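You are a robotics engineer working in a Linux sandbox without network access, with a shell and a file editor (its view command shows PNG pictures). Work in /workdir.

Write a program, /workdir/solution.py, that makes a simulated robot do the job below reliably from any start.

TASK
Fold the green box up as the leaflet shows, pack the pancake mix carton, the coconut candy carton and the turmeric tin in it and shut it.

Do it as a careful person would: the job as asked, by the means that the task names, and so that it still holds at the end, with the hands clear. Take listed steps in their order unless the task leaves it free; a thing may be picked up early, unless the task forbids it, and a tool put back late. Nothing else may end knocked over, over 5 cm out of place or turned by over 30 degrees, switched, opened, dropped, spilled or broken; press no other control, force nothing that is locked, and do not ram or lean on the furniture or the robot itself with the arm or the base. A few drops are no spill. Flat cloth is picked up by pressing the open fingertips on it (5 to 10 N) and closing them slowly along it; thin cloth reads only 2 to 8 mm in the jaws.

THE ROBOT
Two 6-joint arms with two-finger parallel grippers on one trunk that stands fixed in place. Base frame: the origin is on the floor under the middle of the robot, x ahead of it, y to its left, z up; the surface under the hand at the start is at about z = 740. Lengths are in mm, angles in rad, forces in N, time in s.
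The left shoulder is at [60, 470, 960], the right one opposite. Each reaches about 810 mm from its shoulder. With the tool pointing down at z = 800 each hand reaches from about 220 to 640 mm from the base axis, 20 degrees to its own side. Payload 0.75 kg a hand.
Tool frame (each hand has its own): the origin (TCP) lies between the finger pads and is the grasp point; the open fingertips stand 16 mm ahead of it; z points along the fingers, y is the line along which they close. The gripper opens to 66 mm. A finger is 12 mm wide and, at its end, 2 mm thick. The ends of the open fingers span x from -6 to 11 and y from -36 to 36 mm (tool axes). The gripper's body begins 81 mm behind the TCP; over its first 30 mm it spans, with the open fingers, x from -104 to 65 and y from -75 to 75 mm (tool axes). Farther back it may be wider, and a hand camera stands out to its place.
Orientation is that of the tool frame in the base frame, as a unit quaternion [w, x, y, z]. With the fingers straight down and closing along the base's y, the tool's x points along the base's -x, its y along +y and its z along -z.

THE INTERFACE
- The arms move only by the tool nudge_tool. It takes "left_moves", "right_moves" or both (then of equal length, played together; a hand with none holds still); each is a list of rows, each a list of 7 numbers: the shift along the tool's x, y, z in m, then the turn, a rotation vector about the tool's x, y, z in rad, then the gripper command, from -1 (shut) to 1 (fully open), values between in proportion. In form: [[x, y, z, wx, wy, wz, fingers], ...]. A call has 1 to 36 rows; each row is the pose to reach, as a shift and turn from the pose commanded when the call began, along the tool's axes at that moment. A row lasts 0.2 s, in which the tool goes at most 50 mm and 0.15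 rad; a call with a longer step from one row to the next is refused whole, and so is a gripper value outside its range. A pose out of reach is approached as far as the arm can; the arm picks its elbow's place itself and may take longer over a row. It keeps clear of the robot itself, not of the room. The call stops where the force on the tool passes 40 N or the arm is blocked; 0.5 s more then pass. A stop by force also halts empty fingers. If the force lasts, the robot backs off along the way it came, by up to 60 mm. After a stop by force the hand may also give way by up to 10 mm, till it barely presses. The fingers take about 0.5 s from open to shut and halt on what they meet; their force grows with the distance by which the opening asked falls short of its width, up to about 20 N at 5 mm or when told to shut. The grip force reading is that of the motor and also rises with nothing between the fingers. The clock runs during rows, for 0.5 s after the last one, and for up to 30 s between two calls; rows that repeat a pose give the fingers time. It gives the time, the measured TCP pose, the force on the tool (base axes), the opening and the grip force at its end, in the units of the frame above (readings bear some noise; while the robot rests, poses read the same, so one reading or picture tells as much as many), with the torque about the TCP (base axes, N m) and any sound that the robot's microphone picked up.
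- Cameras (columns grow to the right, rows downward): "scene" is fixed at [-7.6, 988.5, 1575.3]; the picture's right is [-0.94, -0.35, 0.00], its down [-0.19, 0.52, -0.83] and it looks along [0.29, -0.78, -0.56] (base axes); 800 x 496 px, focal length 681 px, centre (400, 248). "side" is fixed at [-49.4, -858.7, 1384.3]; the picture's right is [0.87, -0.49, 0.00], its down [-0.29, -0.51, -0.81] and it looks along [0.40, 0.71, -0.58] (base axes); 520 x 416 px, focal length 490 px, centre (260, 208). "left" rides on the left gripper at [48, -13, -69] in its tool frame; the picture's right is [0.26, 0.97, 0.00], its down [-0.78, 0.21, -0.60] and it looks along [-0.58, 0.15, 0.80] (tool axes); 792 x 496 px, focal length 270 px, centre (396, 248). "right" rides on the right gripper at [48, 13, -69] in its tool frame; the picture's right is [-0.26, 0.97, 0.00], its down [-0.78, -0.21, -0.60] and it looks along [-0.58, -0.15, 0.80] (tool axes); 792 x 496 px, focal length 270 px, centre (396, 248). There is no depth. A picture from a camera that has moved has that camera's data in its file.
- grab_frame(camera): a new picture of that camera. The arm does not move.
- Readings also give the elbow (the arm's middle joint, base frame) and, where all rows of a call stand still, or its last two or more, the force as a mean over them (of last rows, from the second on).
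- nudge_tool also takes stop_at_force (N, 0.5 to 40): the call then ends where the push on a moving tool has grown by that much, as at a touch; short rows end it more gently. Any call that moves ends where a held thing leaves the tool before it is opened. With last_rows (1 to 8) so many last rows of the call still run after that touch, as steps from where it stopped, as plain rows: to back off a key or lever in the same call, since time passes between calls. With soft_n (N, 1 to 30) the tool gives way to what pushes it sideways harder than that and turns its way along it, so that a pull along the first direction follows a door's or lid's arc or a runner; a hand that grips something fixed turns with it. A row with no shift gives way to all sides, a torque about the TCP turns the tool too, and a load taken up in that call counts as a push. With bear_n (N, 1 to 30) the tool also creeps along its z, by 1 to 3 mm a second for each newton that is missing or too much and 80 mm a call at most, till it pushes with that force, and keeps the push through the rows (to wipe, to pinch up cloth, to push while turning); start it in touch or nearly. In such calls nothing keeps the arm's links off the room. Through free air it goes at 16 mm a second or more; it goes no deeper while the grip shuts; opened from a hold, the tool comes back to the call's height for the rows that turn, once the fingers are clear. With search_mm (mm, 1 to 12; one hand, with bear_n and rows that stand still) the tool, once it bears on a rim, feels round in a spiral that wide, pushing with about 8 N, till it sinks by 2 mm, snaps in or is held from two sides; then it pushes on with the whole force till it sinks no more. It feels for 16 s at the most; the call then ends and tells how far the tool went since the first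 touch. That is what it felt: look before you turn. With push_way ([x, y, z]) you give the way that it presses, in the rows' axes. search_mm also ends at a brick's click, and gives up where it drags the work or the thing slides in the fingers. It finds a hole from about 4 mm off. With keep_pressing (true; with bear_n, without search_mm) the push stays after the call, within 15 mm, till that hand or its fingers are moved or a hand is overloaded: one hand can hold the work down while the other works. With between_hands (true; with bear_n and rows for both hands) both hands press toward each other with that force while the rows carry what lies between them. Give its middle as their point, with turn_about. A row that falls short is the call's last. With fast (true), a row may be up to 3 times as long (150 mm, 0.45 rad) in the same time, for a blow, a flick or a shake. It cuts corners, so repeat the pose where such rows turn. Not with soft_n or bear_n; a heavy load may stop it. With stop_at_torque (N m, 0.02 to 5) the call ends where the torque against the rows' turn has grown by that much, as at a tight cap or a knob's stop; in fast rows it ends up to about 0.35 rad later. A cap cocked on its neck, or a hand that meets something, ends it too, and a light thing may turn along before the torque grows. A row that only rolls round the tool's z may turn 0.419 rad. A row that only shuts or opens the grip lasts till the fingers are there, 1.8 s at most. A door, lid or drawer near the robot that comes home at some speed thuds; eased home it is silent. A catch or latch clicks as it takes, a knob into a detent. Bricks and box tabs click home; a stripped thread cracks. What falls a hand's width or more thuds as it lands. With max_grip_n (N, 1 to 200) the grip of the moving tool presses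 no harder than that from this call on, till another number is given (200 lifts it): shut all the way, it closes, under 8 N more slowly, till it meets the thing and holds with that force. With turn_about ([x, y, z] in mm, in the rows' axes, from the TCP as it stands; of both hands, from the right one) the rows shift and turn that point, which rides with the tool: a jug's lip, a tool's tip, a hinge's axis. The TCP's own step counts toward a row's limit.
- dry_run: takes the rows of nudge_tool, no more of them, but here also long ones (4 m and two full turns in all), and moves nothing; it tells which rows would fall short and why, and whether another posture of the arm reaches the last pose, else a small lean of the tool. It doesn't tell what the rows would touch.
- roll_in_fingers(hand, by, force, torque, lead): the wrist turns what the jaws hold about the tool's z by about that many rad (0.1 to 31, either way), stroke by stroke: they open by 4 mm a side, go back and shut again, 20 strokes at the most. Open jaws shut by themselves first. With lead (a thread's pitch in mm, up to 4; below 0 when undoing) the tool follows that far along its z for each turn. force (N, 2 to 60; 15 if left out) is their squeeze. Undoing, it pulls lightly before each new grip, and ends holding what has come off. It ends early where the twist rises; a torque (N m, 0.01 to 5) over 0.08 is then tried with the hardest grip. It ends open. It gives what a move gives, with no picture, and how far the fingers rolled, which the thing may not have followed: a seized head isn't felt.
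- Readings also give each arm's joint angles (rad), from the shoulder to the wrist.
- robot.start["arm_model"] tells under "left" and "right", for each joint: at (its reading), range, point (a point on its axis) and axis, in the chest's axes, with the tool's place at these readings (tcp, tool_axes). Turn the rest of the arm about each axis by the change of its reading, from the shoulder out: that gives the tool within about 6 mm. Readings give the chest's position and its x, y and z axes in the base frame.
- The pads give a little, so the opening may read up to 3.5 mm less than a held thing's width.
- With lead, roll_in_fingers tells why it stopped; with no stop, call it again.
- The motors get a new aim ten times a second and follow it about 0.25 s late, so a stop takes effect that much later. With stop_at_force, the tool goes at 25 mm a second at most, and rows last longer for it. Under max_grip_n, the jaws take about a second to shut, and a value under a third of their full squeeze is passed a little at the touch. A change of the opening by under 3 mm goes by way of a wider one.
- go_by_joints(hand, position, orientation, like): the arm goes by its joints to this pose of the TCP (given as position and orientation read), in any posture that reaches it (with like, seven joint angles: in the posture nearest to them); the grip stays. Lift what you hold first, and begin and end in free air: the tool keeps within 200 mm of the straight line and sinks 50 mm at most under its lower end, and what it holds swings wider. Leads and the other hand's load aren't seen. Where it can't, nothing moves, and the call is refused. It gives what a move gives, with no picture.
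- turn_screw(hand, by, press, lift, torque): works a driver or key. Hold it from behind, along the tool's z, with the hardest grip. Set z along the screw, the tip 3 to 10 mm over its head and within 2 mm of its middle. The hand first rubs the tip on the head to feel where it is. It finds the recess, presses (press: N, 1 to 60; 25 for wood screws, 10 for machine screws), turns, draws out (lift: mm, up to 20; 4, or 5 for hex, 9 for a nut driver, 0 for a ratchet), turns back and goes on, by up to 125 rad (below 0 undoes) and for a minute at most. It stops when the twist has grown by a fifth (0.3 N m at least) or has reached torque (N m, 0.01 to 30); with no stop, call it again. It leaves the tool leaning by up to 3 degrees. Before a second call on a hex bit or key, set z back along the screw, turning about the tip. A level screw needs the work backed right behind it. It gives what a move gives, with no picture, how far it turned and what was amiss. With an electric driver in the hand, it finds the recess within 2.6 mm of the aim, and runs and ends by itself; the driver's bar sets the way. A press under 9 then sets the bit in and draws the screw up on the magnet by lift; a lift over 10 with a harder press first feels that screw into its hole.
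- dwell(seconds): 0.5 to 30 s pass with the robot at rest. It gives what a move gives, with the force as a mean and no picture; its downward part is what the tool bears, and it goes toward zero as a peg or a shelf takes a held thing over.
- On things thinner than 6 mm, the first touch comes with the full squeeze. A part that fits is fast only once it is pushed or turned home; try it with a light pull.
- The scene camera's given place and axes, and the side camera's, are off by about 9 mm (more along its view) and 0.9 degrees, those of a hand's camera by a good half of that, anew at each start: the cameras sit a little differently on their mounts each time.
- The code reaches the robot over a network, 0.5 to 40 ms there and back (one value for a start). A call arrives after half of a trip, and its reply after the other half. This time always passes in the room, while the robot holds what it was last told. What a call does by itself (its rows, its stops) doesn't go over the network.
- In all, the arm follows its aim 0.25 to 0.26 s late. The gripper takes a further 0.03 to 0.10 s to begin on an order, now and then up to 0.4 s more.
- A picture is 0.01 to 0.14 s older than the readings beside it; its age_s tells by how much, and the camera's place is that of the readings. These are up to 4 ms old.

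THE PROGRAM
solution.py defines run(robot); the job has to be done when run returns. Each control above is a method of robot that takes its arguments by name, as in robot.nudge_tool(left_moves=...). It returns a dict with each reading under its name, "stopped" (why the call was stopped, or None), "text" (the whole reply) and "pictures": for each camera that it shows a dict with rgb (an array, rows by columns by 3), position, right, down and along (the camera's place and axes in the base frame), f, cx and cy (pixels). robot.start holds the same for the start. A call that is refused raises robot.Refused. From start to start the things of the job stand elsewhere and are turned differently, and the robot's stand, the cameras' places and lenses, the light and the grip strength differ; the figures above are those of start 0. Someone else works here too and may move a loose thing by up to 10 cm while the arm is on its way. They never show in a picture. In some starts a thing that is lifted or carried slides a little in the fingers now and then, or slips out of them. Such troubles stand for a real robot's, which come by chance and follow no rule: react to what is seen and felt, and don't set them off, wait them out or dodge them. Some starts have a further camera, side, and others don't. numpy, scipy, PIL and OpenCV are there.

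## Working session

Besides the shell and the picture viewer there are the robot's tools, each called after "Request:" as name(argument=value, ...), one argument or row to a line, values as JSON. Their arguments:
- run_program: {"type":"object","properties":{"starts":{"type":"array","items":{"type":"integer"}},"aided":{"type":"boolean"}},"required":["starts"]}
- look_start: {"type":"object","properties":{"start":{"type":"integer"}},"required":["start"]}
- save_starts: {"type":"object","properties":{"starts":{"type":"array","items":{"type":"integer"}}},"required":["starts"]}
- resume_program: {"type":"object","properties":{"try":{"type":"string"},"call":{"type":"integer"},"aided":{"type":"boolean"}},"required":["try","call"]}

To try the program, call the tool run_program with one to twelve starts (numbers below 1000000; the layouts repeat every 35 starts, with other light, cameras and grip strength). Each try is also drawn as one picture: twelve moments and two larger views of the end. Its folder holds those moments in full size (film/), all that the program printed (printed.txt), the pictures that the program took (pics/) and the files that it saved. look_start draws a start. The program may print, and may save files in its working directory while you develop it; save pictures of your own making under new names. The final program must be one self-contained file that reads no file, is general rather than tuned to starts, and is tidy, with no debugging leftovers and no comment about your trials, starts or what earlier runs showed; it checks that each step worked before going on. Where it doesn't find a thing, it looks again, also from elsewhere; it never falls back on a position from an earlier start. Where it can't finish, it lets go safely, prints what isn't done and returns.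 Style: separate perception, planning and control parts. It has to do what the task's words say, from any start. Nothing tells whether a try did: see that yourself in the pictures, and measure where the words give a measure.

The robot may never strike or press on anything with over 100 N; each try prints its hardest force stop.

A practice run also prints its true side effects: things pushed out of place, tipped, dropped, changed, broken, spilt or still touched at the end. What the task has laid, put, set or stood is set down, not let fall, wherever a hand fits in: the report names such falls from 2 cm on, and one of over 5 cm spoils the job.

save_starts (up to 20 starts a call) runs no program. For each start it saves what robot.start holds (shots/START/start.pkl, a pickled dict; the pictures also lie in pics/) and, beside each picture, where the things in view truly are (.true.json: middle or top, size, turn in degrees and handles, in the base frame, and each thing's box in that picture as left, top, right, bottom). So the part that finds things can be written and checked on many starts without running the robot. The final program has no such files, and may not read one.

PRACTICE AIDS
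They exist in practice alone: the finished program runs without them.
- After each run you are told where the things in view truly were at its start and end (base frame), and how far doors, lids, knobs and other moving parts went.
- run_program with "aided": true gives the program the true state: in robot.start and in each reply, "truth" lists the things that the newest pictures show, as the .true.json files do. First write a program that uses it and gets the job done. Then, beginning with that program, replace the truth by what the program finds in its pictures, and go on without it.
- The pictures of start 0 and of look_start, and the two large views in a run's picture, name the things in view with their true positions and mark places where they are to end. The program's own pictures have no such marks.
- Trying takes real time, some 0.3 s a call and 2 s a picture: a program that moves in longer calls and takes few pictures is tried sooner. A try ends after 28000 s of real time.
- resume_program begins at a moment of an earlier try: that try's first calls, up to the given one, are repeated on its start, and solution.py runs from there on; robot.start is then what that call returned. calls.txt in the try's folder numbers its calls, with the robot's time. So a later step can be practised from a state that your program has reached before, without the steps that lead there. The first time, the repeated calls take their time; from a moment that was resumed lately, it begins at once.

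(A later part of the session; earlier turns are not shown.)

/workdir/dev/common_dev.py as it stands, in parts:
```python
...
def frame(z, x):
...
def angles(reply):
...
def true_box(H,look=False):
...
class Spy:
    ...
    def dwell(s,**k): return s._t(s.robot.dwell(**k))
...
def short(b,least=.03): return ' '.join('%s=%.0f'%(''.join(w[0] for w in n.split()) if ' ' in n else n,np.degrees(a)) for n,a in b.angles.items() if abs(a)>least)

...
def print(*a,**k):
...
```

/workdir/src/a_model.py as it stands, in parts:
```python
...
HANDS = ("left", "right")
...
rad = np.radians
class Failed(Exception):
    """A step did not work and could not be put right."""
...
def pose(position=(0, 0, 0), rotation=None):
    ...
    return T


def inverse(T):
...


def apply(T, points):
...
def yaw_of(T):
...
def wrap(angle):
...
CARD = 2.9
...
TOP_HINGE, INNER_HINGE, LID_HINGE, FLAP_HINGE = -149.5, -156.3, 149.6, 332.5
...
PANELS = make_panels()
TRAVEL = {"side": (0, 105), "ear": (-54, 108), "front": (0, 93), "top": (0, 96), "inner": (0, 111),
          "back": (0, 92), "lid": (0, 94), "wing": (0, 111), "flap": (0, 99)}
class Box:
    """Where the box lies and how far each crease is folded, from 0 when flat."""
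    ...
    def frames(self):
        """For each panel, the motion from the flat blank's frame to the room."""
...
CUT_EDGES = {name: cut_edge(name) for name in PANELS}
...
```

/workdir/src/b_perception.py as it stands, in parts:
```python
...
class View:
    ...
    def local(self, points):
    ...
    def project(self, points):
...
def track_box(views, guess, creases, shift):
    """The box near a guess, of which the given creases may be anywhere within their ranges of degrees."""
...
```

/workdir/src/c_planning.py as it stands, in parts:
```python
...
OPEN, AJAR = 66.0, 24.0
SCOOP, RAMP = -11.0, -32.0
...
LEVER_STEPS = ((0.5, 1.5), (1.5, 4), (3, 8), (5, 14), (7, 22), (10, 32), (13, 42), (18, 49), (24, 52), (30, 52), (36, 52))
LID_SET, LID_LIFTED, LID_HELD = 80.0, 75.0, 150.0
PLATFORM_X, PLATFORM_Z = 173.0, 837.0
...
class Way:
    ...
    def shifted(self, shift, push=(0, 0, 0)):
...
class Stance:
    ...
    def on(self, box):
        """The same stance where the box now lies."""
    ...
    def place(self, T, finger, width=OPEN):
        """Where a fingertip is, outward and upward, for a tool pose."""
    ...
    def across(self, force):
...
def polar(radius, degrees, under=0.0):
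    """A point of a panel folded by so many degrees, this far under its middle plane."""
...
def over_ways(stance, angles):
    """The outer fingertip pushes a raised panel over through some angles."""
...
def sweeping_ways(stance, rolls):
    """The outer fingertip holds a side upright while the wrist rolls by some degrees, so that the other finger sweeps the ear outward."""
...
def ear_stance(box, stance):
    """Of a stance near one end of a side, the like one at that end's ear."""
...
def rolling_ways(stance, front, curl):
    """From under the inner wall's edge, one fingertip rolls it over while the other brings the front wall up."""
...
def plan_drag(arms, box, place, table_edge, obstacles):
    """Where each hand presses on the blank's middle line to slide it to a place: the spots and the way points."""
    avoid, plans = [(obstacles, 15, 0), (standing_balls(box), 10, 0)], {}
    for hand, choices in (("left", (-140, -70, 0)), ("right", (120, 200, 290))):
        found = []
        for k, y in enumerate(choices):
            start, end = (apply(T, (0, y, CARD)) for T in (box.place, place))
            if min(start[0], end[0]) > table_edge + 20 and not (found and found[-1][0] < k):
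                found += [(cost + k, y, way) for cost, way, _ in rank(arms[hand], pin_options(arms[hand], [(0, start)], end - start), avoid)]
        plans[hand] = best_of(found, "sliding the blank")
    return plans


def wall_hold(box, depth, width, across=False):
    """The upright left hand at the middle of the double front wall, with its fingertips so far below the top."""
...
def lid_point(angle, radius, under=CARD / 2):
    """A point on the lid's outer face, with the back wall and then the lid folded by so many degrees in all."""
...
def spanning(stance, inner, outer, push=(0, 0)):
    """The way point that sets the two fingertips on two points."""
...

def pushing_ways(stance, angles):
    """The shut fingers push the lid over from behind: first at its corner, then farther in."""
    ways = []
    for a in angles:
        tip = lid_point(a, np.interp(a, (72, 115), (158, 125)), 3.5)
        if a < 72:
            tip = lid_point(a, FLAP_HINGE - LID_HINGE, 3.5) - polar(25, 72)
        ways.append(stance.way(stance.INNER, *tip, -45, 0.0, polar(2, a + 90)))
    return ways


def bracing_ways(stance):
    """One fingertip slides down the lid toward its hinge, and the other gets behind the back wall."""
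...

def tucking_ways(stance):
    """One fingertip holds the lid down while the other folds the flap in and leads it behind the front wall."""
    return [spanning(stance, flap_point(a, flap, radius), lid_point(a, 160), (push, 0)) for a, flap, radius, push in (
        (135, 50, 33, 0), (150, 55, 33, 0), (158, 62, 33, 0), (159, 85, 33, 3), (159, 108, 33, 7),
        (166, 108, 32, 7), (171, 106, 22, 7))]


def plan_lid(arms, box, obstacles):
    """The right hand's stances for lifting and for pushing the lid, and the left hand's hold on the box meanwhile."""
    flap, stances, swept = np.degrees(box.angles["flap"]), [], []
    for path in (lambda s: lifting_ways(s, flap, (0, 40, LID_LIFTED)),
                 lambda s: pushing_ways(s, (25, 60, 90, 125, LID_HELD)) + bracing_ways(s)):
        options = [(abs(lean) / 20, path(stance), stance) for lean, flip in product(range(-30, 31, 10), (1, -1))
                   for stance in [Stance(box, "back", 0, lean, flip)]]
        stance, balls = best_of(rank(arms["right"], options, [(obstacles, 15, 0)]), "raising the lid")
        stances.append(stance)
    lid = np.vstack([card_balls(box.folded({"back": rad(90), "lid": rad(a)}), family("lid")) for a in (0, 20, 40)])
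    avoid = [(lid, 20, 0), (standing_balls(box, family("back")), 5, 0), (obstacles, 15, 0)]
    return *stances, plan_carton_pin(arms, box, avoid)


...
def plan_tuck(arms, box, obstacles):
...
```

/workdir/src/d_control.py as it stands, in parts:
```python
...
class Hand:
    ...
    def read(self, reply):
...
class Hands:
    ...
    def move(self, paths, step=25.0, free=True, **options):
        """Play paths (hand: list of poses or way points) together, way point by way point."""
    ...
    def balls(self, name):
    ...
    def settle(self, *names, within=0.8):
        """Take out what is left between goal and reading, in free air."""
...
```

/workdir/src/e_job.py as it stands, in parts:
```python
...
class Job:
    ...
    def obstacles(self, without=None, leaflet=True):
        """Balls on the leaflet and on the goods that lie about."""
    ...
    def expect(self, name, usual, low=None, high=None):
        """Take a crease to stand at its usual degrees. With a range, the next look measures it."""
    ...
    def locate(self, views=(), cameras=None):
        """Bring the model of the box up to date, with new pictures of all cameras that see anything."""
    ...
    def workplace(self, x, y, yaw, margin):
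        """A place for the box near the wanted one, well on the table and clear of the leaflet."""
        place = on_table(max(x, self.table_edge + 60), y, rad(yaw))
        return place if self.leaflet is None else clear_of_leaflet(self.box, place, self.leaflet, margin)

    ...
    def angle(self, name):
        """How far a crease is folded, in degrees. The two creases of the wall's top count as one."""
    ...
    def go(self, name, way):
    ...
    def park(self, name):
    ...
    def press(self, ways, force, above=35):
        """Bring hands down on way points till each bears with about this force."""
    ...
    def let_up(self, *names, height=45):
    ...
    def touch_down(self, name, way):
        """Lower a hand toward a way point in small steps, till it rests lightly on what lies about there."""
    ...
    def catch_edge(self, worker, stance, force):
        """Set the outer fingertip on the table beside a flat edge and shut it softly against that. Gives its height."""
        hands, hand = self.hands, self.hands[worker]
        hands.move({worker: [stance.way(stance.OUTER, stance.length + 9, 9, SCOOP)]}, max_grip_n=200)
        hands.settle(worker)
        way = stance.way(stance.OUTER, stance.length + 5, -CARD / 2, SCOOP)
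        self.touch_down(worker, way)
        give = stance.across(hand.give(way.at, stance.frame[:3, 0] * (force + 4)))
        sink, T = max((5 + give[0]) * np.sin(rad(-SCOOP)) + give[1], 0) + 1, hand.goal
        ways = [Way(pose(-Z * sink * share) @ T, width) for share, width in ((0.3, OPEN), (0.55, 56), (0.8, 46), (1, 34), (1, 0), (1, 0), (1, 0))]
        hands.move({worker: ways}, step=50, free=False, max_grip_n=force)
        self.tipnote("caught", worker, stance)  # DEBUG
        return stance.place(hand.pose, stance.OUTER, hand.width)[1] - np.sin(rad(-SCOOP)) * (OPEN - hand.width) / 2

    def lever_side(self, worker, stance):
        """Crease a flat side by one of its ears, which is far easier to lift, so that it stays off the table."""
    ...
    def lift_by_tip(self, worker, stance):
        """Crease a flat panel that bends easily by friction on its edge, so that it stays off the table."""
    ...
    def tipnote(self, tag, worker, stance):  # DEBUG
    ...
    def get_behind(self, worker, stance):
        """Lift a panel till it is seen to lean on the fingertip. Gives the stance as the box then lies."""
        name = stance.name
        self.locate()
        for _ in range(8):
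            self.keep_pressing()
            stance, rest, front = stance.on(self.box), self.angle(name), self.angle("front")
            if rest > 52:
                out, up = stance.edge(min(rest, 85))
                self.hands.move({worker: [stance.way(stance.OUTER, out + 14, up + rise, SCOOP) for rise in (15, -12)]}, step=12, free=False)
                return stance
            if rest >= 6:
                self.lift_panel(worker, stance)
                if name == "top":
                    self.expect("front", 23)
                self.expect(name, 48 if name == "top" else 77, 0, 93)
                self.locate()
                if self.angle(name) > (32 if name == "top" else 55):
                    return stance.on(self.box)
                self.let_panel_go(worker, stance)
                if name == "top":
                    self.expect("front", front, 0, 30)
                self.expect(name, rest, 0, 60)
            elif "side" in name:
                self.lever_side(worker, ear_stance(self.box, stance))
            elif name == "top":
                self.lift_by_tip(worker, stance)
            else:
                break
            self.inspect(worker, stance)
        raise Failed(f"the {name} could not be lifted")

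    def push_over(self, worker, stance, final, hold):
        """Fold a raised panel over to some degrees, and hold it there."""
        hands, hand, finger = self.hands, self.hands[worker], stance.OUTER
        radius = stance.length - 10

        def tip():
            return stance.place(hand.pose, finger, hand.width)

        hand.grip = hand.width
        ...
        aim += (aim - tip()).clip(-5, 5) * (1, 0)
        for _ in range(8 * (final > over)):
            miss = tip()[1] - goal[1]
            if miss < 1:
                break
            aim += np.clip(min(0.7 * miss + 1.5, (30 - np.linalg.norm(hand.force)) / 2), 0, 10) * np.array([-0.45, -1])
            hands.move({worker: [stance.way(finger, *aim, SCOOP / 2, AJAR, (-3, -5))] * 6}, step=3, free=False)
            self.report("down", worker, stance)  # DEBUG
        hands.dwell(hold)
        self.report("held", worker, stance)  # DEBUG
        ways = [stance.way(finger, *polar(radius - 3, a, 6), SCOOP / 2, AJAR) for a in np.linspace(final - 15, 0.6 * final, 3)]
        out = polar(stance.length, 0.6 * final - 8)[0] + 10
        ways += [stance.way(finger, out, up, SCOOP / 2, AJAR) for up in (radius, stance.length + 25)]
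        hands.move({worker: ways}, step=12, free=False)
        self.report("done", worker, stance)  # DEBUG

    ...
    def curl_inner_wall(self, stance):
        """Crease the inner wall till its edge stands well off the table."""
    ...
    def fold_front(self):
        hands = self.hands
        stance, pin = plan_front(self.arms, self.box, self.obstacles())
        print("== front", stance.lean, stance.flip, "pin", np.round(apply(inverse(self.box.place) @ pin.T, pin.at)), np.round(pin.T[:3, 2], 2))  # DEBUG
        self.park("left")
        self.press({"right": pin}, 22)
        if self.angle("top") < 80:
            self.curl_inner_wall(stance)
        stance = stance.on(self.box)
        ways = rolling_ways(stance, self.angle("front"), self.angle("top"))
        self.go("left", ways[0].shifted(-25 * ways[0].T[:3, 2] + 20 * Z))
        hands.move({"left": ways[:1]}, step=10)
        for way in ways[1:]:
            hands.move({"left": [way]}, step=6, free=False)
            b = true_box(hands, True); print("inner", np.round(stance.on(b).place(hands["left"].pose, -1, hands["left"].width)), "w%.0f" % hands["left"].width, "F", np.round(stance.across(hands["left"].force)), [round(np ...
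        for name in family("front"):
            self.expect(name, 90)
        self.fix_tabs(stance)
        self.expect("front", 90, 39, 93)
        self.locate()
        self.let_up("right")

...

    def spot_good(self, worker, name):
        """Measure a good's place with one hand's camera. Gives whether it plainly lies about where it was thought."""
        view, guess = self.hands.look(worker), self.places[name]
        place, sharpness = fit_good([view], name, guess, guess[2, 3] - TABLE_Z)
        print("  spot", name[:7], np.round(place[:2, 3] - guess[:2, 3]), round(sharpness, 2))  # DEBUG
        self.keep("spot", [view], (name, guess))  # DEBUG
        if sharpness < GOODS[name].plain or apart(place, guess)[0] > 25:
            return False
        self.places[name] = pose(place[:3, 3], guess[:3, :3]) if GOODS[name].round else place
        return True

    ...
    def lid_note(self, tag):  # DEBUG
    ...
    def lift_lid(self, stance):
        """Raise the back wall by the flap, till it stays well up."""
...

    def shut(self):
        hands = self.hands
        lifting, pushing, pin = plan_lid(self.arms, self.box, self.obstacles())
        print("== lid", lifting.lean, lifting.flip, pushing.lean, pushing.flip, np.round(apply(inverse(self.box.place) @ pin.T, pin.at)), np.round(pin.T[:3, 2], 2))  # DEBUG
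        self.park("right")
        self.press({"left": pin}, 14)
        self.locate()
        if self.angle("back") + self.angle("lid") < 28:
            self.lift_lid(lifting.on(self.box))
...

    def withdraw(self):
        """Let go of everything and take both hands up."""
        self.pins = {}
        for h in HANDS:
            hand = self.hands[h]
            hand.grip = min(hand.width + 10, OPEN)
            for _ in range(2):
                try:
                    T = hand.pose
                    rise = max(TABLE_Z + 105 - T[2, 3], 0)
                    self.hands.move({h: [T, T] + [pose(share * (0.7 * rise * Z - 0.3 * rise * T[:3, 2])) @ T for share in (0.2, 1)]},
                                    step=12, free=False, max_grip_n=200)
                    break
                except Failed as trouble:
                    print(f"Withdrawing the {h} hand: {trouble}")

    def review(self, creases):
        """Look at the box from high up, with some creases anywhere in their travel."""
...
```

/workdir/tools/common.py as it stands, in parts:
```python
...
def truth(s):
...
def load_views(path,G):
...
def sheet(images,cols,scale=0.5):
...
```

```bash
cd /workdir; sed -n '/^def fit_box/,/^def overview/p' src/b_perception.py; cat tools/t25.py; ls runs/067_start5/ | grep -c see
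```

```text
def fit_box(views, guess, creases=None, shift=5.0, reaches=(12, 8, 5, 3, 3), calibrations=(), ignored=()):
    """Fit the box's place, the given creases (name: spread) and calibrations to the pictures.

    Gives the box, the number of outline points that agree, and how uncertain each crease stays.
    """
    creases = creases or {}
    first_own = 3 + len(creases)
    first_slack = first_own + 18 * len(calibrations)
    spread = np.concatenate([[shift, shift, shift / 150], list(creases.values())]
                            + [c.SPREAD for c in calibrations] + [v.slack_spread() for v in views])
    x = np.concatenate([np.zeros(first_own)] + [c.values for c in calibrations] + [v.slack for v in views])
    moved = np.array([[Box.hangs_on(name, crease) for crease in creases] for name in PANELS], bool)
    box = guess
    for reach in reaches:
        frames, rows, offsets = box.frames(), [], []
        own = [np.r_[0, 0, 0, X], np.r_[0, 0, 0, Y], np.r_[Z, np.cross(box.place[:3, 3], Z)]]
        for name in creases:
            axis = frames[name][:3, :3] @ PANELS[name].axis
            own.append(np.r_[axis, np.cross(apply(frames[name], PANELS[name].pivot), axis)])
        for i, view in enumerate(views):
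            view.update()
            points, owner, across, offset = find_edges(view, box, max(reach // 3, 3) if view.mounted else reach, ignored)
            p = view.local(points)
            pull = (np.c_[across, -np.sum(across * p[:, :2], axis=1) / p[:, 2]] * view.f / p[:, 2:]) @ view.camera[:3, :3].T
            wrench = np.c_[np.cross(points, pull), pull]
            J = np.zeros((len(points), len(x)))
            J[:, :first_own] = wrench @ np.array(own).T
            J[:, 3:first_own] *= moved[owner]
            if view.calibration in calibrations:
                k = first_own + 18 * calibrations.index(view.calibration)
                J[:, k:k + 18] = -wrench @ view.calibration_twists().T
            J[:, first_slack + 6 * i:first_slack + 6 * i + 6] = -wrench @ view.slack_twists().T
            rows.append(J)
            offsets.append(offset)
        J, offset = np.vstack(rows), np.concatenate(offsets)
        step = np.zeros(len(x))
        for scale in np.array([0.5, 0.3, 0.2, 0.15]) * reach:
            weight = 1 / (1 + ((offset - J @ step) / scale) ** 2) / max(1.5, scale) ** 2
            information = J.T @ (J * weight[:, None]) + np.diag(spread**-2.0)
            step = np.linalg.solve(information, J.T @ (weight * offset) - x / spread**2)
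        x = x + step
        place = on_table(*(guess.place[:2, 3] + x[:2]), yaw_of(guess.place) + x[2])
        box = Box(place, guess.angles | {n: guess.angles[n] + x[3 + k] for k, n in enumerate(creases)})
        for k, calibration in enumerate(calibrations):
            calibration.values = x[first_own + 18 * k:first_own + 18 * k + 18]
        for i, view in enumerate(views):
            view.slack = x[first_slack + 6 * i:first_slack + 6 * i + 6]
            view.update()
    doubt = np.sqrt(np.diag(np.linalg.inv(information)))
    agreeing = int(np.sum(np.abs(offset - J @ step) < 1.0))
    return box, agreeing, dict(zip(["x", "y", "yaw", *creases], doubt))


def crossings(view, points, frames):
    """Whether some panels, given with their frames, hide each point, and whether they lie behind it."""
    hidden, backed = np.zeros((2, *points.shape[:-1]), bool)
    for name, frame in frames.items():
        eye, rays = apply(inverse(frame), view.camera[:3, 3]), (points - view.camera[:3, 3]) @ frame[:3, :3]
        share = (CARD / 2 - eye[2]) / (rays[..., 2] + 1e-9)
        hit = (share > 0) & PANELS[name].holds(eye + share[..., None] * rays)
        hidden |= hit & (share < 0.985)
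        backed |= hit
    return hidden, backed


def crease_evidence(view, box, crease, names, angles, blur):
    """How well a picture bears out each of some angles of a crease, judged by the named panels that hang on it.

    Their faces should cover green that nothing else explains, and their cut edges lie on steps within blur mm.
    """
    frames, panel = box.frames(), PANELS[crease]
    still = {n: T for n, T in frames.items() if not Box.hangs_on(n, crease)}
    motions = np.array([frames[crease] @ about(panel.pivot, panel.axis * (a - box.angles[crease])) @ inverse(frames[crease]) for a in angles])
    eye, score = view.camera[:3, 3], np.zeros(len(angles))
    for name in names:
        T = motions @ frames[name]
        turned, up = T[:, :3, :3].transpose(0, 2, 1), T[:, None, :3, 2]
        face = PANELS[name].face_points @ turned + T[:, None, :3, 3]
        rays, depth = face - eye, view.local(face)[..., 2]
        facing = np.abs(np.sum(rays * up, axis=2)) / np.linalg.norm(rays, axis=2)
        green = np.nan_to_num(view.sample(view.greens, view.project(face)))
        score += 49 * np.sum(green * facing * (depth > 40) * ~crossings(view, face, still)[1], axis=1)

        points, normals = CUT_EDGES[name]
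        edge, normals = (points + Z * CARD / 2) @ turned + T[:, None, :3, 3], normals @ turned
        edge += up * CARD / 2 * np.sign(np.sum((eye - edge) * up, axis=2, keepdims=True))
        pixels, depth = view.project(edge), view.local(edge)[..., 2]
        along = view.project(edge + np.cross(up, normals)) - pixels
        length = np.linalg.norm(along, axis=2) + 1e-9
        across = along[..., ::-1] * (1, -1) / length[..., None]
        across *= np.sign(np.sum(across * (view.project(edge + normals) - pixels), axis=2, keepdims=True))
        scale = view.f / np.maximum(depth, 40)
        offsets = np.linspace(-1, 1, 7)[:, None, None]
        line = pixels + (offsets * (blur * scale + 0.7))[..., None] * across
        step = view.steps(line, across * (1 + 0.25 * scale[..., None])) * (1 - 0.5 * offsets**2)
        plain = np.abs(np.nan_to_num(view.sample(view.greens, line))).mean(axis=0)
        seen = (depth > 40) & ~crossings(view, edge, still)[0]
        score += EDGE_WORTH * np.sum((step.max(axis=0) - 0.35 * plain) * np.minimum(length / scale, 1) * seen, axis=1)
        score -= 300 * np.maximum(TABLE_Z - 2 - edge[..., 2].min(axis=1), 0)
    return score


def search_creases(views, box, creases):
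    """The box with some creases, each given with the lowest and highest degrees, as the pictures show them."""
    def scores(box, crease, names, angles, blur):
        away = np.minimum(np.abs(angles - expected.angles[crease]) / rad(25), 1)
        return sum(crease_evidence(view, box, crease, names, angles, blur) for view in views) - PRIOR * away

    def search(box, pending):
        if not pending:
            return box
        crease, below = pending[0], [n for n in pending[1:] if Box.hangs_on(n, pending[0])]
        own = [n for n in family(crease) if not any(Box.hangs_on(n, b) for b in below)]
        step = 1.0 if crease in ("back", "lid") else 3.0
        angles = rad(np.arange(creases[crease][0], creases[crease][1] + 0.1, step))
        likely = np.argsort(-scores(box, crease, own, angles, 2.5))[:8 if below else 2]
        options = [search(box.folded({crease: angles[k]}), below) for k in likely]
        fine = rad(np.linspace(-step, step, 7))
        results = [scores(option, crease, family(crease), option.angles[crease] + fine, 1.5) for option in options]
        option, result = max(zip(options, results), key=lambda pair: pair[1].max())
        angle = option.angles[crease] + np.average(fine, weights=np.exp((result - result.max()) / 60))
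        return search(option.folded({crease: angle}), [n for n in pending[1:] if n not in below])

    expected = box
    return search(box, [name for name in PANELS if name in creases])


def misfit(views, box):
    """How much of the box's silhouette the pictures show as bare table."""
    table = card = 1e-3
    for view in views:
        inside = cv2.erode(view.silhouette(box), np.ones((5, 5), np.uint8)) > 0
        weight = 12 if view.mounted else 1
        table += weight * view.kinds["table"][inside].sum(dtype=float)
        card += weight * view.kinds["card"][inside].sum(dtype=float)
    return table / (table + card)


def search_place(views, box):
    """The box slid and turned till its silhouette covers the most green."""
    def moved(values):
        return Box(on_table(*(box.place[:2, 3] + values[:2]), yaw_of(box.place) + values[2] / 200), box.angles)

    def cost(values):
        return -sum(view.greens[view.silhouette(moved(values)) > 0].sum(dtype=float) * (12 if view.mounted else 1) for view in views)

    simplex = np.vstack([np.zeros(3), 40 * np.eye(3)])
    return moved(minimize(cost, simplex[0], method="Nelder-Mead", options={"initial_simplex": simplex, "xatol": 2, "fatol": 1e9}).x)


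def track_box(views, guess, creases, shift):
    """The box near a guess, of which the given creases may be anywhere within their ranges of degrees."""
    loose = [name for crease in creases for name in family(crease)]
    box, _, _ = fit_box(views, guess, shift=shift, reaches=(3 * shift, 2 * shift, 9, 5, 3), ignored=loose)
    if creases:
        box = search_creases(views, box, creases)
        box, _, _ = fit_box(views, box, dict.fromkeys(creases, rad(2)), shift=3, reaches=(8, 5, 3))
    return box


def stencil(outlines, yaw, reach):
    """Flat outlines, turned about their origin, on a patch of the grid that reaches so far to each side."""
    half = int(reach / CELL)
    patch = np.zeros((2 * half + 1,) * 2, np.uint8)
    for outline in outlines:
        cells = (np.asarray(outline, float)[:, :2] @ turn(Z * yaw)[:2, :2].T / CELL + half)[:, ::-1]
        cv2.fillPoly(patch, [np.round(cells * 8).astype(np.int32)], 1, shift=3)
    return patch.astype(np.float32)


def rectangle(x0, x1, y0, y1):
    return [(x0, y0), (x1, y0), (x1, y1), (x0, y1)]


def best_match(layers, yaws, reach):
    """Where some outlines, each laid on its own map, cover the most. Gives the mean cover and the place."""
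    best = (-np.inf, None)
    for yaw in yaws:
        score = 0
        for outlines, image in layers:
            patch = stencil(outlines, yaw, reach)
            score = score + cv2.filter2D(image, -1, patch / patch.sum(), borderType=cv2.BORDER_CONSTANT)
        cell = np.unravel_index(score.argmax(), score.shape)
        if score[cell] > best[0]:
            best = (score[cell], on_table(*GRID[cell], yaw))
    return best


def overview(views, height=0.0):
import sys; sys.path[:0]=['/workdir/tools']
from t24 import *
ims=[]
for a in sys.argv[1:]:
    run,k=a.split(':'); run=run if '_' in run else '066_start'+run
    views,box,e,*_=case('/workdir/runs/%s/k%03d_loc.pkl'%(run,int(k)))
    for v in views[:-1][-1:]:
        im=v.rgb.copy()
        for b,c in ((S.Box(e['place'],e['angles']),(0,80,255)),(box,(255,0,0))):
            for n,T in b.frames().items():
                P=S.apply(T,S.CUT_EDGES[n][0]+S.Z*S.CARD/2)
                for u,w in v.project(P[v.local(P)[:,2]>20]):
                    if abs(u)<2000 and abs(w)<2000: cv2.circle(im,(int(round(u*8)),int(round(w*8))),11,c,-1,shift=3)
        ims.append(im)
cv2.imwrite('/workdir/tmp/v.png',common.sheet(ims,2,.85))
67
```

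```bash
cd /workdir; sed -n '/^class View/,/^def fit_box/p' src/b_perception.py | head -130; cat > tools/t31.py <<'E'
"see-pickles offline: t31.py run:k ... draws all views with truth (blue) and estimate (red)"
import sys,os,pickle,time; sys.path[:0]=['/workdir','/workdir/tools']; os.environ['MOCK']='1'
import numpy as np, cv2, solution as S, common
def load(run,k):
    run=run if '_' in run else '067_start'+run
    views,cal,e=common.load_views('/workdir/runs/%s/k%03d_see.pkl'%(run,int(k)),vars(S))
    for v in views:
        if v.calibration is None: v.mounted=True
    t=S.Box(*pickle.load(open('/workdir/runs/%s/k%03d_true.pkl'%(run,int(k)),'rb')))
    return views,e,t
def err(b,t,names):
    return '%s %.1f '%(np.round(S.apply(S.inverse(t.place),b.place[:3,3])[:2],1),np.degrees(S.wrap(S.yaw_of(b.place)-S.yaw_of(t.place))))+' '.join('%s %.0f:%+.0f'%(n,np.degrees(t.angles[n]),np.degrees(b.angles[n]-t.angles[n])) for n in names)
def draw(views,boxes,name='/workdir/tmp/v.png',cols=2,scale=.8):
    ims=[]
    for v in views:
        im=v.rgb.copy()
        for b,c in zip(boxes,((0,80,255),(255,0,0))):
            for n,T in b.frames().items():
                P=S.apply(T,S.CUT_EDGES[n][0]+S.Z*S.CARD/2)
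                for u,w in v.project(P[v.local(P)[:,2]>20]):
                    if abs(u)<2000 and abs(w)<2000: cv2.circle(im,(int(round(u*8)),int(round(w*8))),9,c,-1,shift=3)
        ims.append(im)
    cv2.imwrite(name,common.sheet(ims,cols,scale))
if __name__=='__main__':
    views,e,t=load(*sys.argv[1].split(':'))
    g=S.Box(*e['guess']); b=S.track_box(views,g,e['loose'],4 if e['pins'] else 9)
    print(e['loose'],e['pins'],'guess',err(g,t,('back','lid','flap')),'est',err(b,t,e['loose']))
    draw(views,(t,b))
E
python3 tools/t31.py 5:59
```

```text
class View:
    """One picture. A hand's picture knows its joint readings, a fixed camera's may know its true pose."""

    def __init__(self, picture, calibration=None, q=None, mount=None):
        self.calibration, self.q, self.mounted = calibration, q, mount is not None
        self.f, self.centre = picture["f"], np.array([picture["cx"], picture["cy"]]) - 0.5
        self.given = pose(picture["position"], np.array([picture[k] for k in ("right", "down", "along")]).T)
        if self.mounted:
            self.given = mount
        self.rgb = np.asarray(picture["rgb"])
        smooth = cv2.GaussianBlur(self.rgb.astype(np.float32), (0, 0), 0.7) + 3
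        self.red, self.bright, self.greenness, self.yellowness = (image.astype(np.float16) for image in (
            smooth[..., 0], smooth.max(axis=2), np.log(smooth[..., 1] / smooth[..., 0]), np.log(smooth[..., 1] / smooth[..., 2])))
        self.slack = np.zeros(6)
        self.update()

    def update(self):
        """Work the camera's pose out anew from the calibration and this picture's own slack."""
        if self.calibration:
            q = self.q + self.calibration.error(self.q) + self.slack
            self.camera = self.calibration.arm.tool(q) @ self.calibration.camera_in_tool()
        else:
            self.camera = pose(self.given[:3, 3] + self.slack[:3], turn(self.slack[3:]) @ self.given[:3, :3])

    def slack_spread(self):
        if self.calibration:
            return np.array([.002, .002, .003, .004, .004, .005])
        return np.repeat((1.5, 0.0015) if self.mounted else (8.0, 0.012), 3)

    def slack_twists(self):
        """How each slack value moves the camera, as rows of a turn and a shift of the origin."""
        if not self.calibration:
            return np.array([np.r_[0, 0, 0, e] for e in np.eye(3)]
                            + [np.r_[e, np.cross(self.camera[:3, 3], e)] for e in np.eye(3)])
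        arm = self.calibration.arm
        elbow, wrist, axes, _ = arm.links(self.q + self.calibration.error(self.q))
        return np.c_[axes, np.cross([arm.shoulder, arm.shoulder, elbow, wrist, wrist, wrist], axes)]

    def calibration_twists(self):
        joints = self.slack_twists()
        axes = self.calibration.tool(self.q)[:3, :3].T
        return np.vstack([joints, joints * self.calibration.arm.weight_torques(self.q)[:, None],
                          np.c_[np.zeros((3, 3)), axes], np.c_[axes, np.cross(self.camera[:3, 3], axes)]])

    def local(self, points):
        return (np.asarray(points, float) - self.camera[:3, 3]) @ self.camera[:3, :3]

    def project(self, points):
        p = self.local(points)
        return self.centre + self.f * p[..., :2] / np.maximum(p[..., 2:], 5.0)

    def on_plane(self, pixels, z):
        rays = np.c_[(np.asarray(pixels, float) - self.centre) / self.f, np.ones(len(pixels))] @ self.camera[:3, :3].T
        return self.camera[:3, 3] + rays * ((z - self.camera[2, 3]) / np.minimum(rays[:, 2:], -1e-3))

    @staticmethod
    def sample(image, pixels):
        """An image's values between its pixels; not a number outside it."""
        inside = np.all((pixels >= 0) & (pixels < np.array(image.shape[::-1]) - 1), axis=-1)
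        (u, a), (v, b) = (np.divmod(np.where(inside, pixels[..., k], 0), 1) for k in (0, 1))
        u, v = u.astype(int), v.astype(int)
        rows = [(1 - a) * image[v + k, u] + a * image[v + k, u + 1] for k in (0, 1)]
        return np.where(inside, (1 - b) * rows[0] + b * rows[1], np.nan)

    def fill(self, mask, corners, value=1):
        """Draw a flat polygon into a mask, cut off where it passes behind the camera."""
        p, kept = self.local(corners), []
        for a, b in zip(p, np.roll(p, -1, axis=0)):
            if a[2] > 10:
                kept.append(a)
            if (a[2] > 10) != (b[2] > 10):
                kept.append(a + (b - a) * (10 - a[2]) / (b[2] - a[2]))
        if len(kept) > 2:
            kept = np.array(kept)
            pixels = self.centre + self.f * kept[:, :2] / kept[:, 2:]
            cv2.fillPoly(mask, [np.round(pixels * 8).astype(np.int32)], value, shift=3)

    @cached_property
    def kinds(self):
        """How much each pixel looks like each thing, from 0 to 1, with colours judged against the table's."""
        green, yellow, bright = (image.astype(np.float32) for image in (self.greenness, self.yellowness, self.bright))
        lit = ramp(bright, 45, 70)
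        plain = (yellow > 0.3) & (np.abs(green + 0.2) < 0.22) & (lit > 0.9)
        usual = [np.median(image[plain]) if plain.any() else value for image, value in ((green, -0.17), (yellow, 0.8))]
        plain &= (np.abs(green - usual[0]) < 0.08) & (np.abs(yellow / usual[1] - 1) < 0.4)

        def around(image):
            small = cv2.resize(image.astype(np.float32), None, fx=0.125, fy=0.125, interpolation=cv2.INTER_AREA)
            return cv2.resize(cv2.GaussianBlur(small, (0, 0), 6), image.shape[::-1])

        table = [(around(image * plain) + 0.02 * value) / (around(plain) + 0.02) for image, value in zip((green, yellow), usual)]
        hue, depth = green - table[0], yellow / table[1]
        odd = ramp(np.hypot(hue / 0.045, (depth - 1) / 0.35), 0.7, 1.4)
        pale, reddish = ramp(depth, 0.55, 0.35), ramp(green, -0.13, -0.2)
        kinds = {"card": ramp(green, 0.08, 0.2) * ramp(bright, 25, 45),
                 "table": (1 - odd) * lit,
                 "white": pale * (1 - reddish) * ramp(green, 0.1, 0.04) * ramp(bright / np.median(bright[plain]) if plain.any() else lit, 0.45, 0.7),
                 "pink": ramp(depth, 0.45, 0.3) * reddish * lit,
                 "orange": odd * ramp(depth, 0.3, 0.45) * ramp(hue, 0.03, 0.0) * lit}
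        return {kind: mask.astype(np.float16) for kind, mask in kinds.items()}

    @cached_property
    def greens(self):
        """1 on the card, -1 on what is plainly behind it, and 0 on the arms."""
        return self.kinds["card"] - np.maximum(self.kinds["table"], self.kinds["white"])

    def steps(self, pixels, outward):
        """How plainly a face of the card ends at some pixels, against the table, a cut edge or another face."""
        inner, outer = ([self.sample(image, pixels + s * outward) for image in (self.greenness, self.bright, self.yellowness)] for s in (-1, 1))
        step = ramp(np.abs(inner[0] - outer[0]) + 0.8 * np.abs(np.log(inner[1] / outer[1])), 0.06, 0.3)
        beyond = np.maximum(ramp(outer[0], 0.08, 0.2) * ramp(outer[1], 25, 45), ramp(outer[2], 0.2, 0.4) * ramp(outer[1], 40, 60))
        return np.nan_to_num(step * beyond * ramp(inner[0], 0.08, 0.2) * ramp(inner[1], 20, 35))

    def from_above(self, height):
        """Each kind's mask as it would lie on the grid, were all that is seen so high above the table."""
        points = np.dstack([GRID, np.full(GRID.shape[:2], TABLE_Z + height)])
        pixels = np.where(self.local(points)[..., 2:] > 40, self.project(points), -9).astype(np.float32)
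        return {kind: cv2.remap(mask.astype(np.float32), pixels, None, cv2.INTER_LINEAR) for kind, mask in self.kinds.items()}

    def silhouette(self, box):
        mask = np.zeros(self.red.shape, np.uint8)
        for name, frame in box.frames().items():
            self.fill(mask, apply(frame, PANELS[name].corners + Z * CARD / 2))
        return mask


def find_edges(view, box, reach, ignored=()):
    """Match the box's outline with steps from green to table within reach pixels of it.

    Gives the outline's points, their panels, the normals in the picture and the offsets along them.
{} ['left'] guess [ 2.3 -5.3] -1.0 back 0:+0 lid 6:-4 flap 56:-1 est [  1.4 -10.4] -1.0 
```

View /workdir/tmp/v.png

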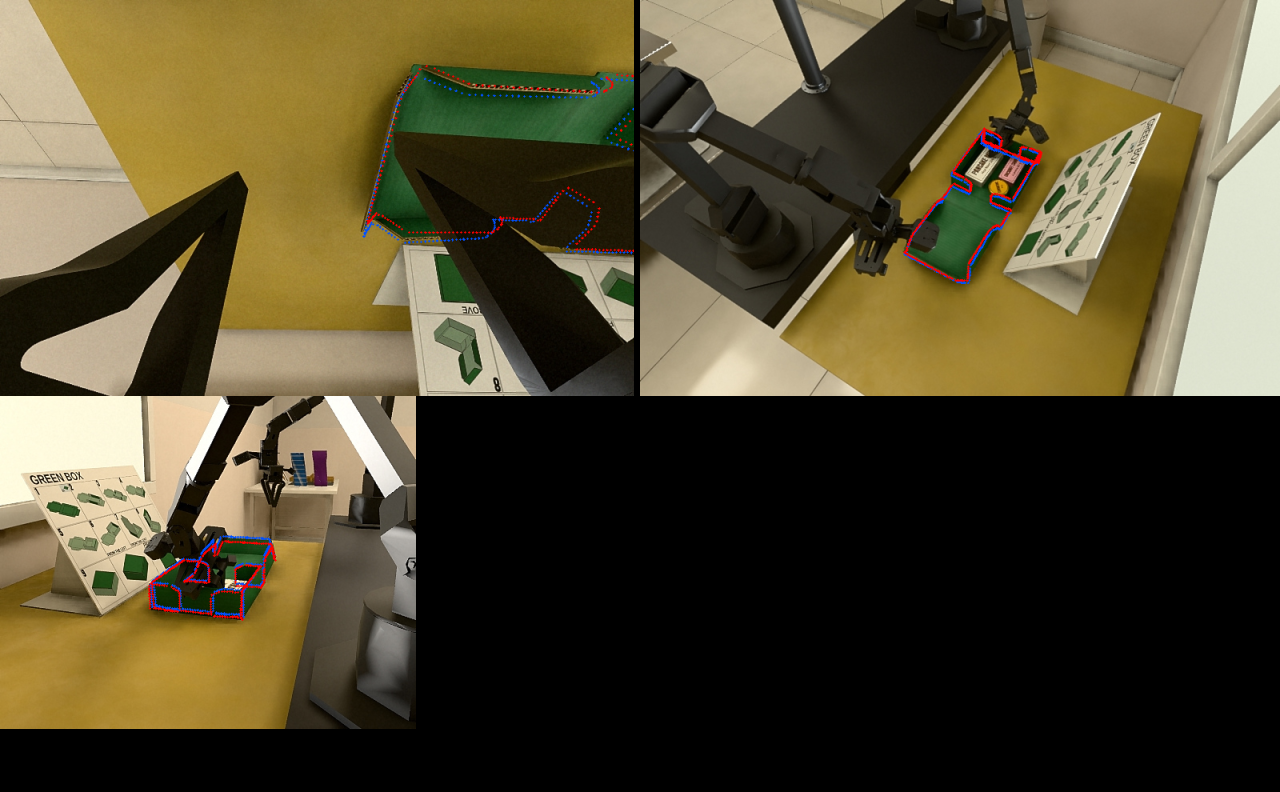

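```bash
cd /workdir; cp -r src tmp/src_068; python3 - <<'E'
import re
def sub(f,a,b):
    s=open(f).read(); assert s.count(a)==1,(f,a[:60],s.count(a)); open(f,'w').write(s.replace(a,b))
def between(f,a,b,new):
    s=open(f).read(); i=s.index(a); j=s.index(b,i); open(f,'w').write(s[:i]+new+s[j:])
P,J,M='src/c_planning.py','src/e_job.py','src/a_model.py'
sub(P,'LID_SET, LID_LIFTED, LID_HELD = 80.0, 75.0, 150.0','LID_SET, LID_LIFTED, LID_LEANING, LID_HELD, BRACE_LEAD = 80.0, 75.0, 126.0, 148.0, 15.0')
between(P,'def pushing_ways','def tucking_ways','''def pushing_ways(stance, first):
    """A fingertip pushes the lid up from behind: by its corner, then ever lower, so that the back wall comes upright first.

    The wings pass over the ears only with that wall upright.
    """
    ways = [stance.way(stance.INNER, *(lid_point(a, FLAP_HINGE - LID_HINGE, 3.5) - polar(25, 72)), -45, 0.0, polar(2, a + 90))
            for a in np.linspace(min(first, 65), 70, 6)]
    return ways + [stance.way(stance.INNER, out, up, -45, width, polar(force, 195))
                   for out, up, width, force in ((40, 150, 30.0, 2), (14, 108, OPEN, 3), (-7, 79, OPEN, 6))]


def leaning_way(stance):
    """The same fingertip, slid up the lid, holds it leaning over the box."""
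    return stance.way(stance.INNER, *lid_point(LID_LEANING, 50), -45, OPEN, polar(4, LID_LEANING + 80))


def bracing_way(stance):
    """One fingertip holds the lid well down and the other backs the wall, which shoves the box a little."""
    lead = (BRACE_LEAD, 0)
    return spanning(stance, lid_point(LID_HELD, 46) - lead, np.array([CARD / 2, 43]) - lead, (-3, -5))


''')
sub(P,'lambda s: pushing_ways(s, (25, 60, 90, 125, LID_HELD)) + bracing_ways(s)):','lambda s: pushing_ways(s, 25)[::2] + [leaning_way(s), bracing_way(s)]):')
sub(P,'("right", (120, 200, 290))','("right", (120, 200, 290, 60, 10))')
sub(P,'> table_edge + 20 and not','> table_edge + 12 and not')
sub(M,'"top": (0, 96), "inner": (0, 111),','"top": (0, 63), "inner": (0, 72),')
sub(J,'max(x, self.table_edge + 60)','max(x, self.table_edge + 70)')
sub(J,'''        self.touch_down(worker, way)
        give =''','''        self.touch_down(worker, way)
        height = stance.place(hand.pose, stance.OUTER)[1]
        if height < -6:  # The edge overhangs the table, and the inner fingertip has met the card.
            hands.move({worker: [way.shifted((height + 9) * Z)]}, free=False)
            hands.settle(worker)
        give =''')
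sub(J,'''        return stance.place(hand.pose, stance.OUTER, hand.width)[1] - np.sin(rad(-SCOOP)) * (OPEN - hand.width) / 2
''','''        return max(stance.place(hand.pose, stance.OUTER, hand.width)[1], -1) - np.sin(rad(-SCOOP)) * (OPEN - hand.width) / 2
''')
sub(J,'''        name = stance.name
        self.locate()
        for _ in range(8):''','''        name, least = stance.name, 6
        self.locate()
        for _ in range(10):''')
sub(J,'''            if rest >= 6:
''','''            if rest >= least:
''')
sub(J,'''                self.expect(name, rest, 0, 60)
            elif "side" in name:
                self.lever_side(worker, ear_stance(self.box, stance))
            elif name == "top":
                self.lift_by_tip(worker, stance)
''','''                self.expect(name, rest, 0, 60)
                least = min(rest + 3, 13)
            elif "side" in name:
                self.lever_side(worker, ear_stance(self.box, stance))
                least = 6
            elif name == "top":
                self.lift_by_tip(worker, stance)
                least = 6
''')
between(J,'    def push_over','        hands.dwell(hold)','''    def press_over(self, worker, stance, final):
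        """Push a standing panel over and bear down on it. Gives whether it got to about so many degrees."""
        hands, hand, radius = self.hands, self.hands[worker], stance.length - 10

        def tip():
            return stance.place(hand.pose, stance.OUTER, hand.width)

        ways = over_ways(stance, np.linspace(88, 132, 6))
        hands.move({worker: ways}, step=6, free=False, max_grip_n=200)
        self.report("over", worker, stance)  # DEBUG
        aim, goal = polar(radius, 132, CARD / 2), polar(radius, final, CARD / 2)
        aim += (aim - tip()).clip(-5, 5) * (1, 0)
        give = stance.across(hand.give(ways[-1].at, stance.frame[:3, [0, 2]] @ polar(1, 234)))
        slant = np.array([-np.clip(give[0] / give[1], 0.45, 0.9), -1])
        for _ in range(8):
            miss = tip()[1] - goal[1]
            if miss < 1:
                break
            aim += np.clip(min(0.7 * miss + 1.5, (30 - np.linalg.norm(hand.force)) / 2), 0, 10) * slant
            hands.move({worker: [stance.way(stance.OUTER, *aim, SCOOP / 2, AJAR, (-3, -5))] * 6}, step=3, free=False)
            self.report("down", worker, stance)  # DEBUG
        return tip()[1] - goal[1] < 3.5

    def push_over(self, worker, stance, final, hold):
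        """Fold a raised panel over to some degrees, and hold it there."""
        hands, finger, radius = self.hands, stance.OUTER, stance.length - 10
        hands[worker].grip = hands[worker].width
        if "side" in stance.name:
            hands.move({worker: sweeping_ways(stance, np.linspace(0, 90, 7))}, step=20, free=False, max_grip_n=200)
            hands.dwell(1)
            self.tipnote("swept", worker, stance)  # DEBUG
            hands.move({worker: sweeping_ways(stance, np.linspace(75, 0, 6))}, step=20, free=False)
            self.tipnote("back", worker, stance)  # DEBUG
        for tries_left in (2, 1, 0):
            if self.press_over(worker, stance, final) or not tries_left:
                break
            hands.move({worker: over_ways(stance, (125, 105, 88))}, step=10, free=False)
''')
between(J,'        if self.angle("top") < 80:','    def spot_good','''        if self.angle("front") < 70:
            hands.heard = ""
        rolled = self.angle("front") > 35
        if not rolled:
            self.curl_inner_wall(stance)
        stance = stance.on(self.box)
        ways = rolling_ways(stance, self.angle("front"), 100 if rolled else min(self.angle("top"), 75))
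        self.go("left", ways[0].shifted(-25 * ways[0].T[:3, 2] + 20 * Z))
        hands.move({"left": ways[:1]}, step=10)
        for way in ways[1:]:
            hands.move({"left": [way]}, step=6, free=False)
            b = true_box(hands, True); print("inner", np.round(stance.on(b).place(hands["left"].pose, -1, hands["left"].width)), "w%.0f" % hands["left"].width, "F", np.round(stance.across(hands["left"].force)), [round(np.degrees(b.angles[n])) for n in ("front", "top", "inner", "near side", "far side", "near front ear", "far front ear")], np.round(b.place[:2, 3]))  # DEBUG
        for name, degrees in (("front", 45), ("top", 55), ("inner", 45)):
            self.expect(name, degrees)
        self.fix_tabs(stance)
        self.expect("front", 90, 39, 93)
        self.expect("top", 90)
        self.expect("inner", 90)
        self.locate()
        self.let_up("right")

    def snap_tabs(self, stance):
        """Pinch the double wall low down, ease it upward till the tabs ride over the floor, and push them into their slots."""
        hands, hand = self.hands, self.hands["left"]

        def pinch(up, width, push=(0, 0)):
            return stance.way(stance.MIDDLE, -5 - width / 7, up, 0, width, push)

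        for up in (13, 17, 21, 24, 27, 30) * 2:
            if up == 13:
                hands.move({"left": [pinch(25, 28), pinch(8, 28)] + [pinch(8, 0)] * 5}, step=3, free=False, max_grip_n=200)
            hands.move({"left": [pinch(up, 0, (4 * (up > 17), 0))] * 4}, step=3, free=False)
            print("snap", up, hand.width, np.round(stance.place(hand.pose, 0)), np.round(stance.across(hand.force)))  # DEBUG
            if hand.width < 12.5:
                break
        else:
            raise Failed("the inner wall is stuck on the floor")
        up = min(up - 2, stance.place(hand.pose, stance.MIDDLE)[1] + 4)
        for push in (14, 22, 29):
            if hand.force[2] < 25:
                hands.move({"left": [pinch(up, 0, (0, -push))] * 6}, free=False)
                print("pushed", hand.force, short(true_box(hands))[:32])  # DEBUG
        hands.move({"left": [pinch(up, width) for width in (0, 14, 20, 30)]}, free=False)

    def fix_tabs(self, stance):
        """Work the inner wall's tabs into their slots, till both are heard to click home."""
        for _ in range(4):
            self.snap_tabs(stance)
            self.let_up("left", height=55)
            self.press({"left": wall_hold(self.box, 0, 0.0, True)}, 27)
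            self.hands.dwell(2)
            print("seated", short(true_box(self.hands))[:32])  # DEBUG
            self.let_up("left")
            if self.hands.heard.count("click") >= 2:
                return
            self.go("left", stance.way(stance.MIDDLE, -14, 75, 0, 44.0))
            self.hands.move({"left": [stance.way(stance.MIDDLE, -14, 35, 0, 44.0)]}, step=10, free=False)
        raise Failed("the tabs did not click home")

''')
between(J,'    def shut(self):','    def withdraw','''    def raise_back(self):
        """With the left hand holding the box down, bring the back wall upright. Leaves the right hand bracing it."""
        hands = self.hands
        lifting, pushing, pin = plan_lid(self.arms, self.box, self.obstacles())
        print("== lid", lifting.lean, lifting.flip, pushing.lean, pushing.flip, np.round(apply(inverse(self.box.place) @ pin.T, pin.at)), np.round(pin.T[:3, 2], 2))  # DEBUG
        self.park("right")
        self.press({"left": pin}, 17)
        self.expect("lid", self.angle("lid"), max(self.angle("lid") - 10, 0), self.angle("lid") + 10)
        self.locate()
        if self.angle("back") + self.angle("lid") < 28:
            self.lift_lid(lifting.on(self.box))
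        self.lid_note("rest")  # DEBUG
        stance = pushing.on(self.box)
        ways = pushing_ways(stance, self.angle("back") + self.angle("lid") - 10)
        self.go("right", ways[0].shifted(-30 * ways[0].T[:3, 2]))
        hands.move({"right": ways[:6]}, step=15, free=False, max_grip_n=200)
        self.lid_note("pushed")  # DEBUG
        for way in ways[6:]:
            hands.move({"right": [way]}, step=8, free=False)
            self.lid_note("pushed")  # DEBUG
        hands.dwell(3)
        hands.move({"right": [leaning_way(stance)]}, step=5, free=False)
        self.lid_note("leaning")  # DEBUG
        self.pins, away = {}, -self.box.place[:3, 1]
        hands.move({"left": [pose(up * Z + out * away - back * pin.T[:3, 2]) @ pin.T
                             for up, back, out in ((0, 0, 0), (6, 15, 0), (10, 70, 0), (10, 70, 90))]}, step=15, free=False)
        self.lid_note("left")  # DEBUG
        hands.move({"right": [bracing_way(stance)] * 3}, step=3, free=False)
        self.lid_note("braced")  # DEBUG
        self.box = Box(pose(BRACE_LEAD * away) @ self.box.place, self.box.angles)
        self.expect("back", 90)
        self.expect("lid", LID_HELD - 90, 40, 78)
        self.expect("flap", 50, 36, 72)
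        self.locate()

    def tuck_flap(self):
        """Fold the flap in behind the front wall and press the lid home."""
        hands = self.hands
        stance = plan_tuck(self.arms, self.box, np.vstack([self.obstacles(), hands.balls("right")]))
        ways = tucking_ways(stance)
        self.go("left", ways[0].shifted(-25 * ways[0].T[:3, 2]))
        for way in ways:
            hands.move({"left": [way]}, step=5, free=False, max_grip_n=200)
            self.lid_note("tuck")  # DEBUG
        for a, push in ((171, 0), (175, 3), (180, 8), (180, 14)):
            hands.move({"left": [stance.way(stance.OUTER, *lid_point(a, 165), 8, OPEN, (0, -push))]}, step=5, free=False)
            self.lid_note("shut")  # DEBUG
        hands.dwell(3)
        self.let_up(*HANDS)
        self.lid_note("end")  # DEBUG

    def shut(self):
        self.raise_back()
        self.tuck_flap()
        self.expect("lid", 90)
        self.expect("flap", 90)
        self.review(("back", "lid"))

''')
E
grep -n "max_grip_n" src/e_job.py | wc -l; sed -n '/^class Good/,$p' src/a_model.py; cat tmp/lay_6.txt | tail -22 | cut -c1-200; python3 - <<'E'
import sys; sys.path[:0]=['/workdir/tools']
import common
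for n,t in common.truth(6).items():
    if 'green box ' not in n: print(n,t.get('centre'),t.get('yaw'))
E
grep -n " nudge\| grab" runs/068_start12/calls.txt | wc -l; grep -n "STATE" runs/068_start12/log.txt | cut -c1-60
```

```text
17
class Good:
    """A thing to pack: its size, its colour, and its place in the box, where its length lies along y."""

    def __init__(self, size, kind, berth, round_=False):
        self.size, self.kind, self.round = np.array(size, float), kind, round_
        self.plain = 0.38 if round_ else 0.52
        self.berth = pose((*berth, CARD), turn(Z * np.pi / 2))
        if round_:
            around = np.linspace(0, 2 * np.pi, 24, endpoint=False)
            outline = np.c_[np.cos(around), np.sin(around)]
        else:
            outline = np.array([(1, 1), (-1, 1), (-1, -1), (1, -1)])
        self.foot = np.c_[outline * self.size[:2] / 2, np.zeros(len(outline))]


GOODS = {"pancake mix carton": Good((130, 55, 24), "white", (35, 0)),
         "coconut candy carton": Good((100, 45, 20), "pink", (-39, -28)),
         "turmeric tin": Good((54, 54, 22), "orange", (-36, 58), True)}
  plan the near wing 7.2
== near wing left -35 20 1 pin [-105.   -0.    1.] [-0.12  0.73 -0.67]
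  deep [475. -29.] 168  tip [70.4 25.6] w0 [-0.  1.] [-0. -0. -0.]
  raised [475. -29.] 168  tip [56.3 30.2] w0 [-0.  1.] [-0. -0. -0.]
over tip [45.8 20.3] r,u 45.8 20.3 F [-0.  1.] ang 0.0 [-35. 166.]
held tip [47.1  9.1] r,u 47.1 9.1 F [-0.  1.] ang 0.0 [-35. 166.]
done tip [78.2 64.6] r,u 78.2 64.6 F [-0.  1.] ang 0.0 [-35. 166.]
STATE t0 [396. 160.] 180 {'front': 90, 'top': 90, 'inner': 90, 'lid': 7, 'flap': 59, 'ns': 90, 'nfe': 88, 'nbe': 88, 'nw': 93, 'fs': 90, 'ffe': 88, 'fbe': 88, 'fw': 93}
  plan carrying the pancake mix carton 10.9
pancake right width 0.0 0.1 [361. 160.]
  lifted 0.0 [-0.4 -0.4 -0.3]
STATE t0 [396. 160.] 180 {'front': 90, 'top': 90, 'inner': 90, 'lid': 7, 'flap': 59, 'ns': 90, 'nfe': 88, 'nbe': 88, 'nw': 93, 'fs': 90, 'ffe': 88, 'fbe': 88, 'fw': 93}
Trouble with packing the coconut candy carton: no arm posture was found for carrying the coconut candy carton
STATE t0 [396. 160.] 180 {'front': 90, 'top': 90, 'inner': 90, 'lid': 7, 'flap': 59, 'ns': 90, 'nfe': 88, 'nbe': 88, 'nw': 93, 'fs': 90, 'ffe': 88, 'fbe': 88, 'fw': 93}
Trouble with packing the coconut candy carton: no arm posture was found for carrying the coconut candy carton
STATE t0 [396. 160.] 180 {'front': 90, 'top': 90, 'inner': 90, 'lid': 7, 'flap': 59, 'ns': 90, 'nfe': 88, 'nbe': 88, 'nw': 93, 'fs': 90, 'ffe': 88, 'fbe': 88, 'fw': 93}
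Trouble with packing the coconut candy carton: no arm posture was found for carrying the coconut candy carton
STATE t0 [396. 160.] 180 {'front': 90, 'top': 90, 'inner': 90, 'lid': 7, 'flap': 59, 'ns': 90, 'nfe': 88, 'nbe': 88, 'nw': 93, 'fs': 90, 'ffe': 88, 'fbe': 88, 'fw': 93}
FAIL the coconut candy carton could not be packed
END t0 

mock time 743 calls 504
green box [475.0, -29.0, 741.0] 168.0
pancake mix carton [598.0, -497.0, 752.0] -169.0
coconut candy carton [672.0, 263.0, 750.0] -105.0
turmeric tin [482.0, 308.0, 751.0] -50.0
846
7:STATE t606 [389.   4.] 173 {'front': 90, 'top': 90, 'inner
14:STATE t626 [385. 156.] -180 {'front': 90, 'top': 90, 'inn
50:STATE t786 [388. 162.] -180 {'front': 90, 'top': 90, 'inn
66:STATE t830 [391. 156.] 178 {'front': 90, 'top': 90, 'inne
82:STATE t881 [394. 154.] 177 {'front': 90, 'top': 90, 'inne
93:STATE t921 [396. 159.] 177 {'front': 90, 'top': 90, 'inne
104:STATE t958 [397. 162.] 176 {'front': 90, 'top': 90, 'inn
115:STATE t993 [397. 159.] 176 {'front': 90, 'top': 90, 'inn
120:STATE t1008 [385.  39.] -179 {'front': 90, 'top': 90, 'i
153:STATE t1094 [386. 142.] -172 {'front': 90, 'top': 90, 'i
158:STATE t1127 [387.  32.] -179 {'front': 90, 'top': 90, 'i
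187:STATE t1189 [386. 142.] -171 {'front': 90, 'top': 90, 'i
192:STATE t1225 [387.  31.] -179 {'front': 90, 'top': 90, 'i
221:STATE t1288 [386. 148.] -170 {'front': 90, 'top': 90, 'i
```

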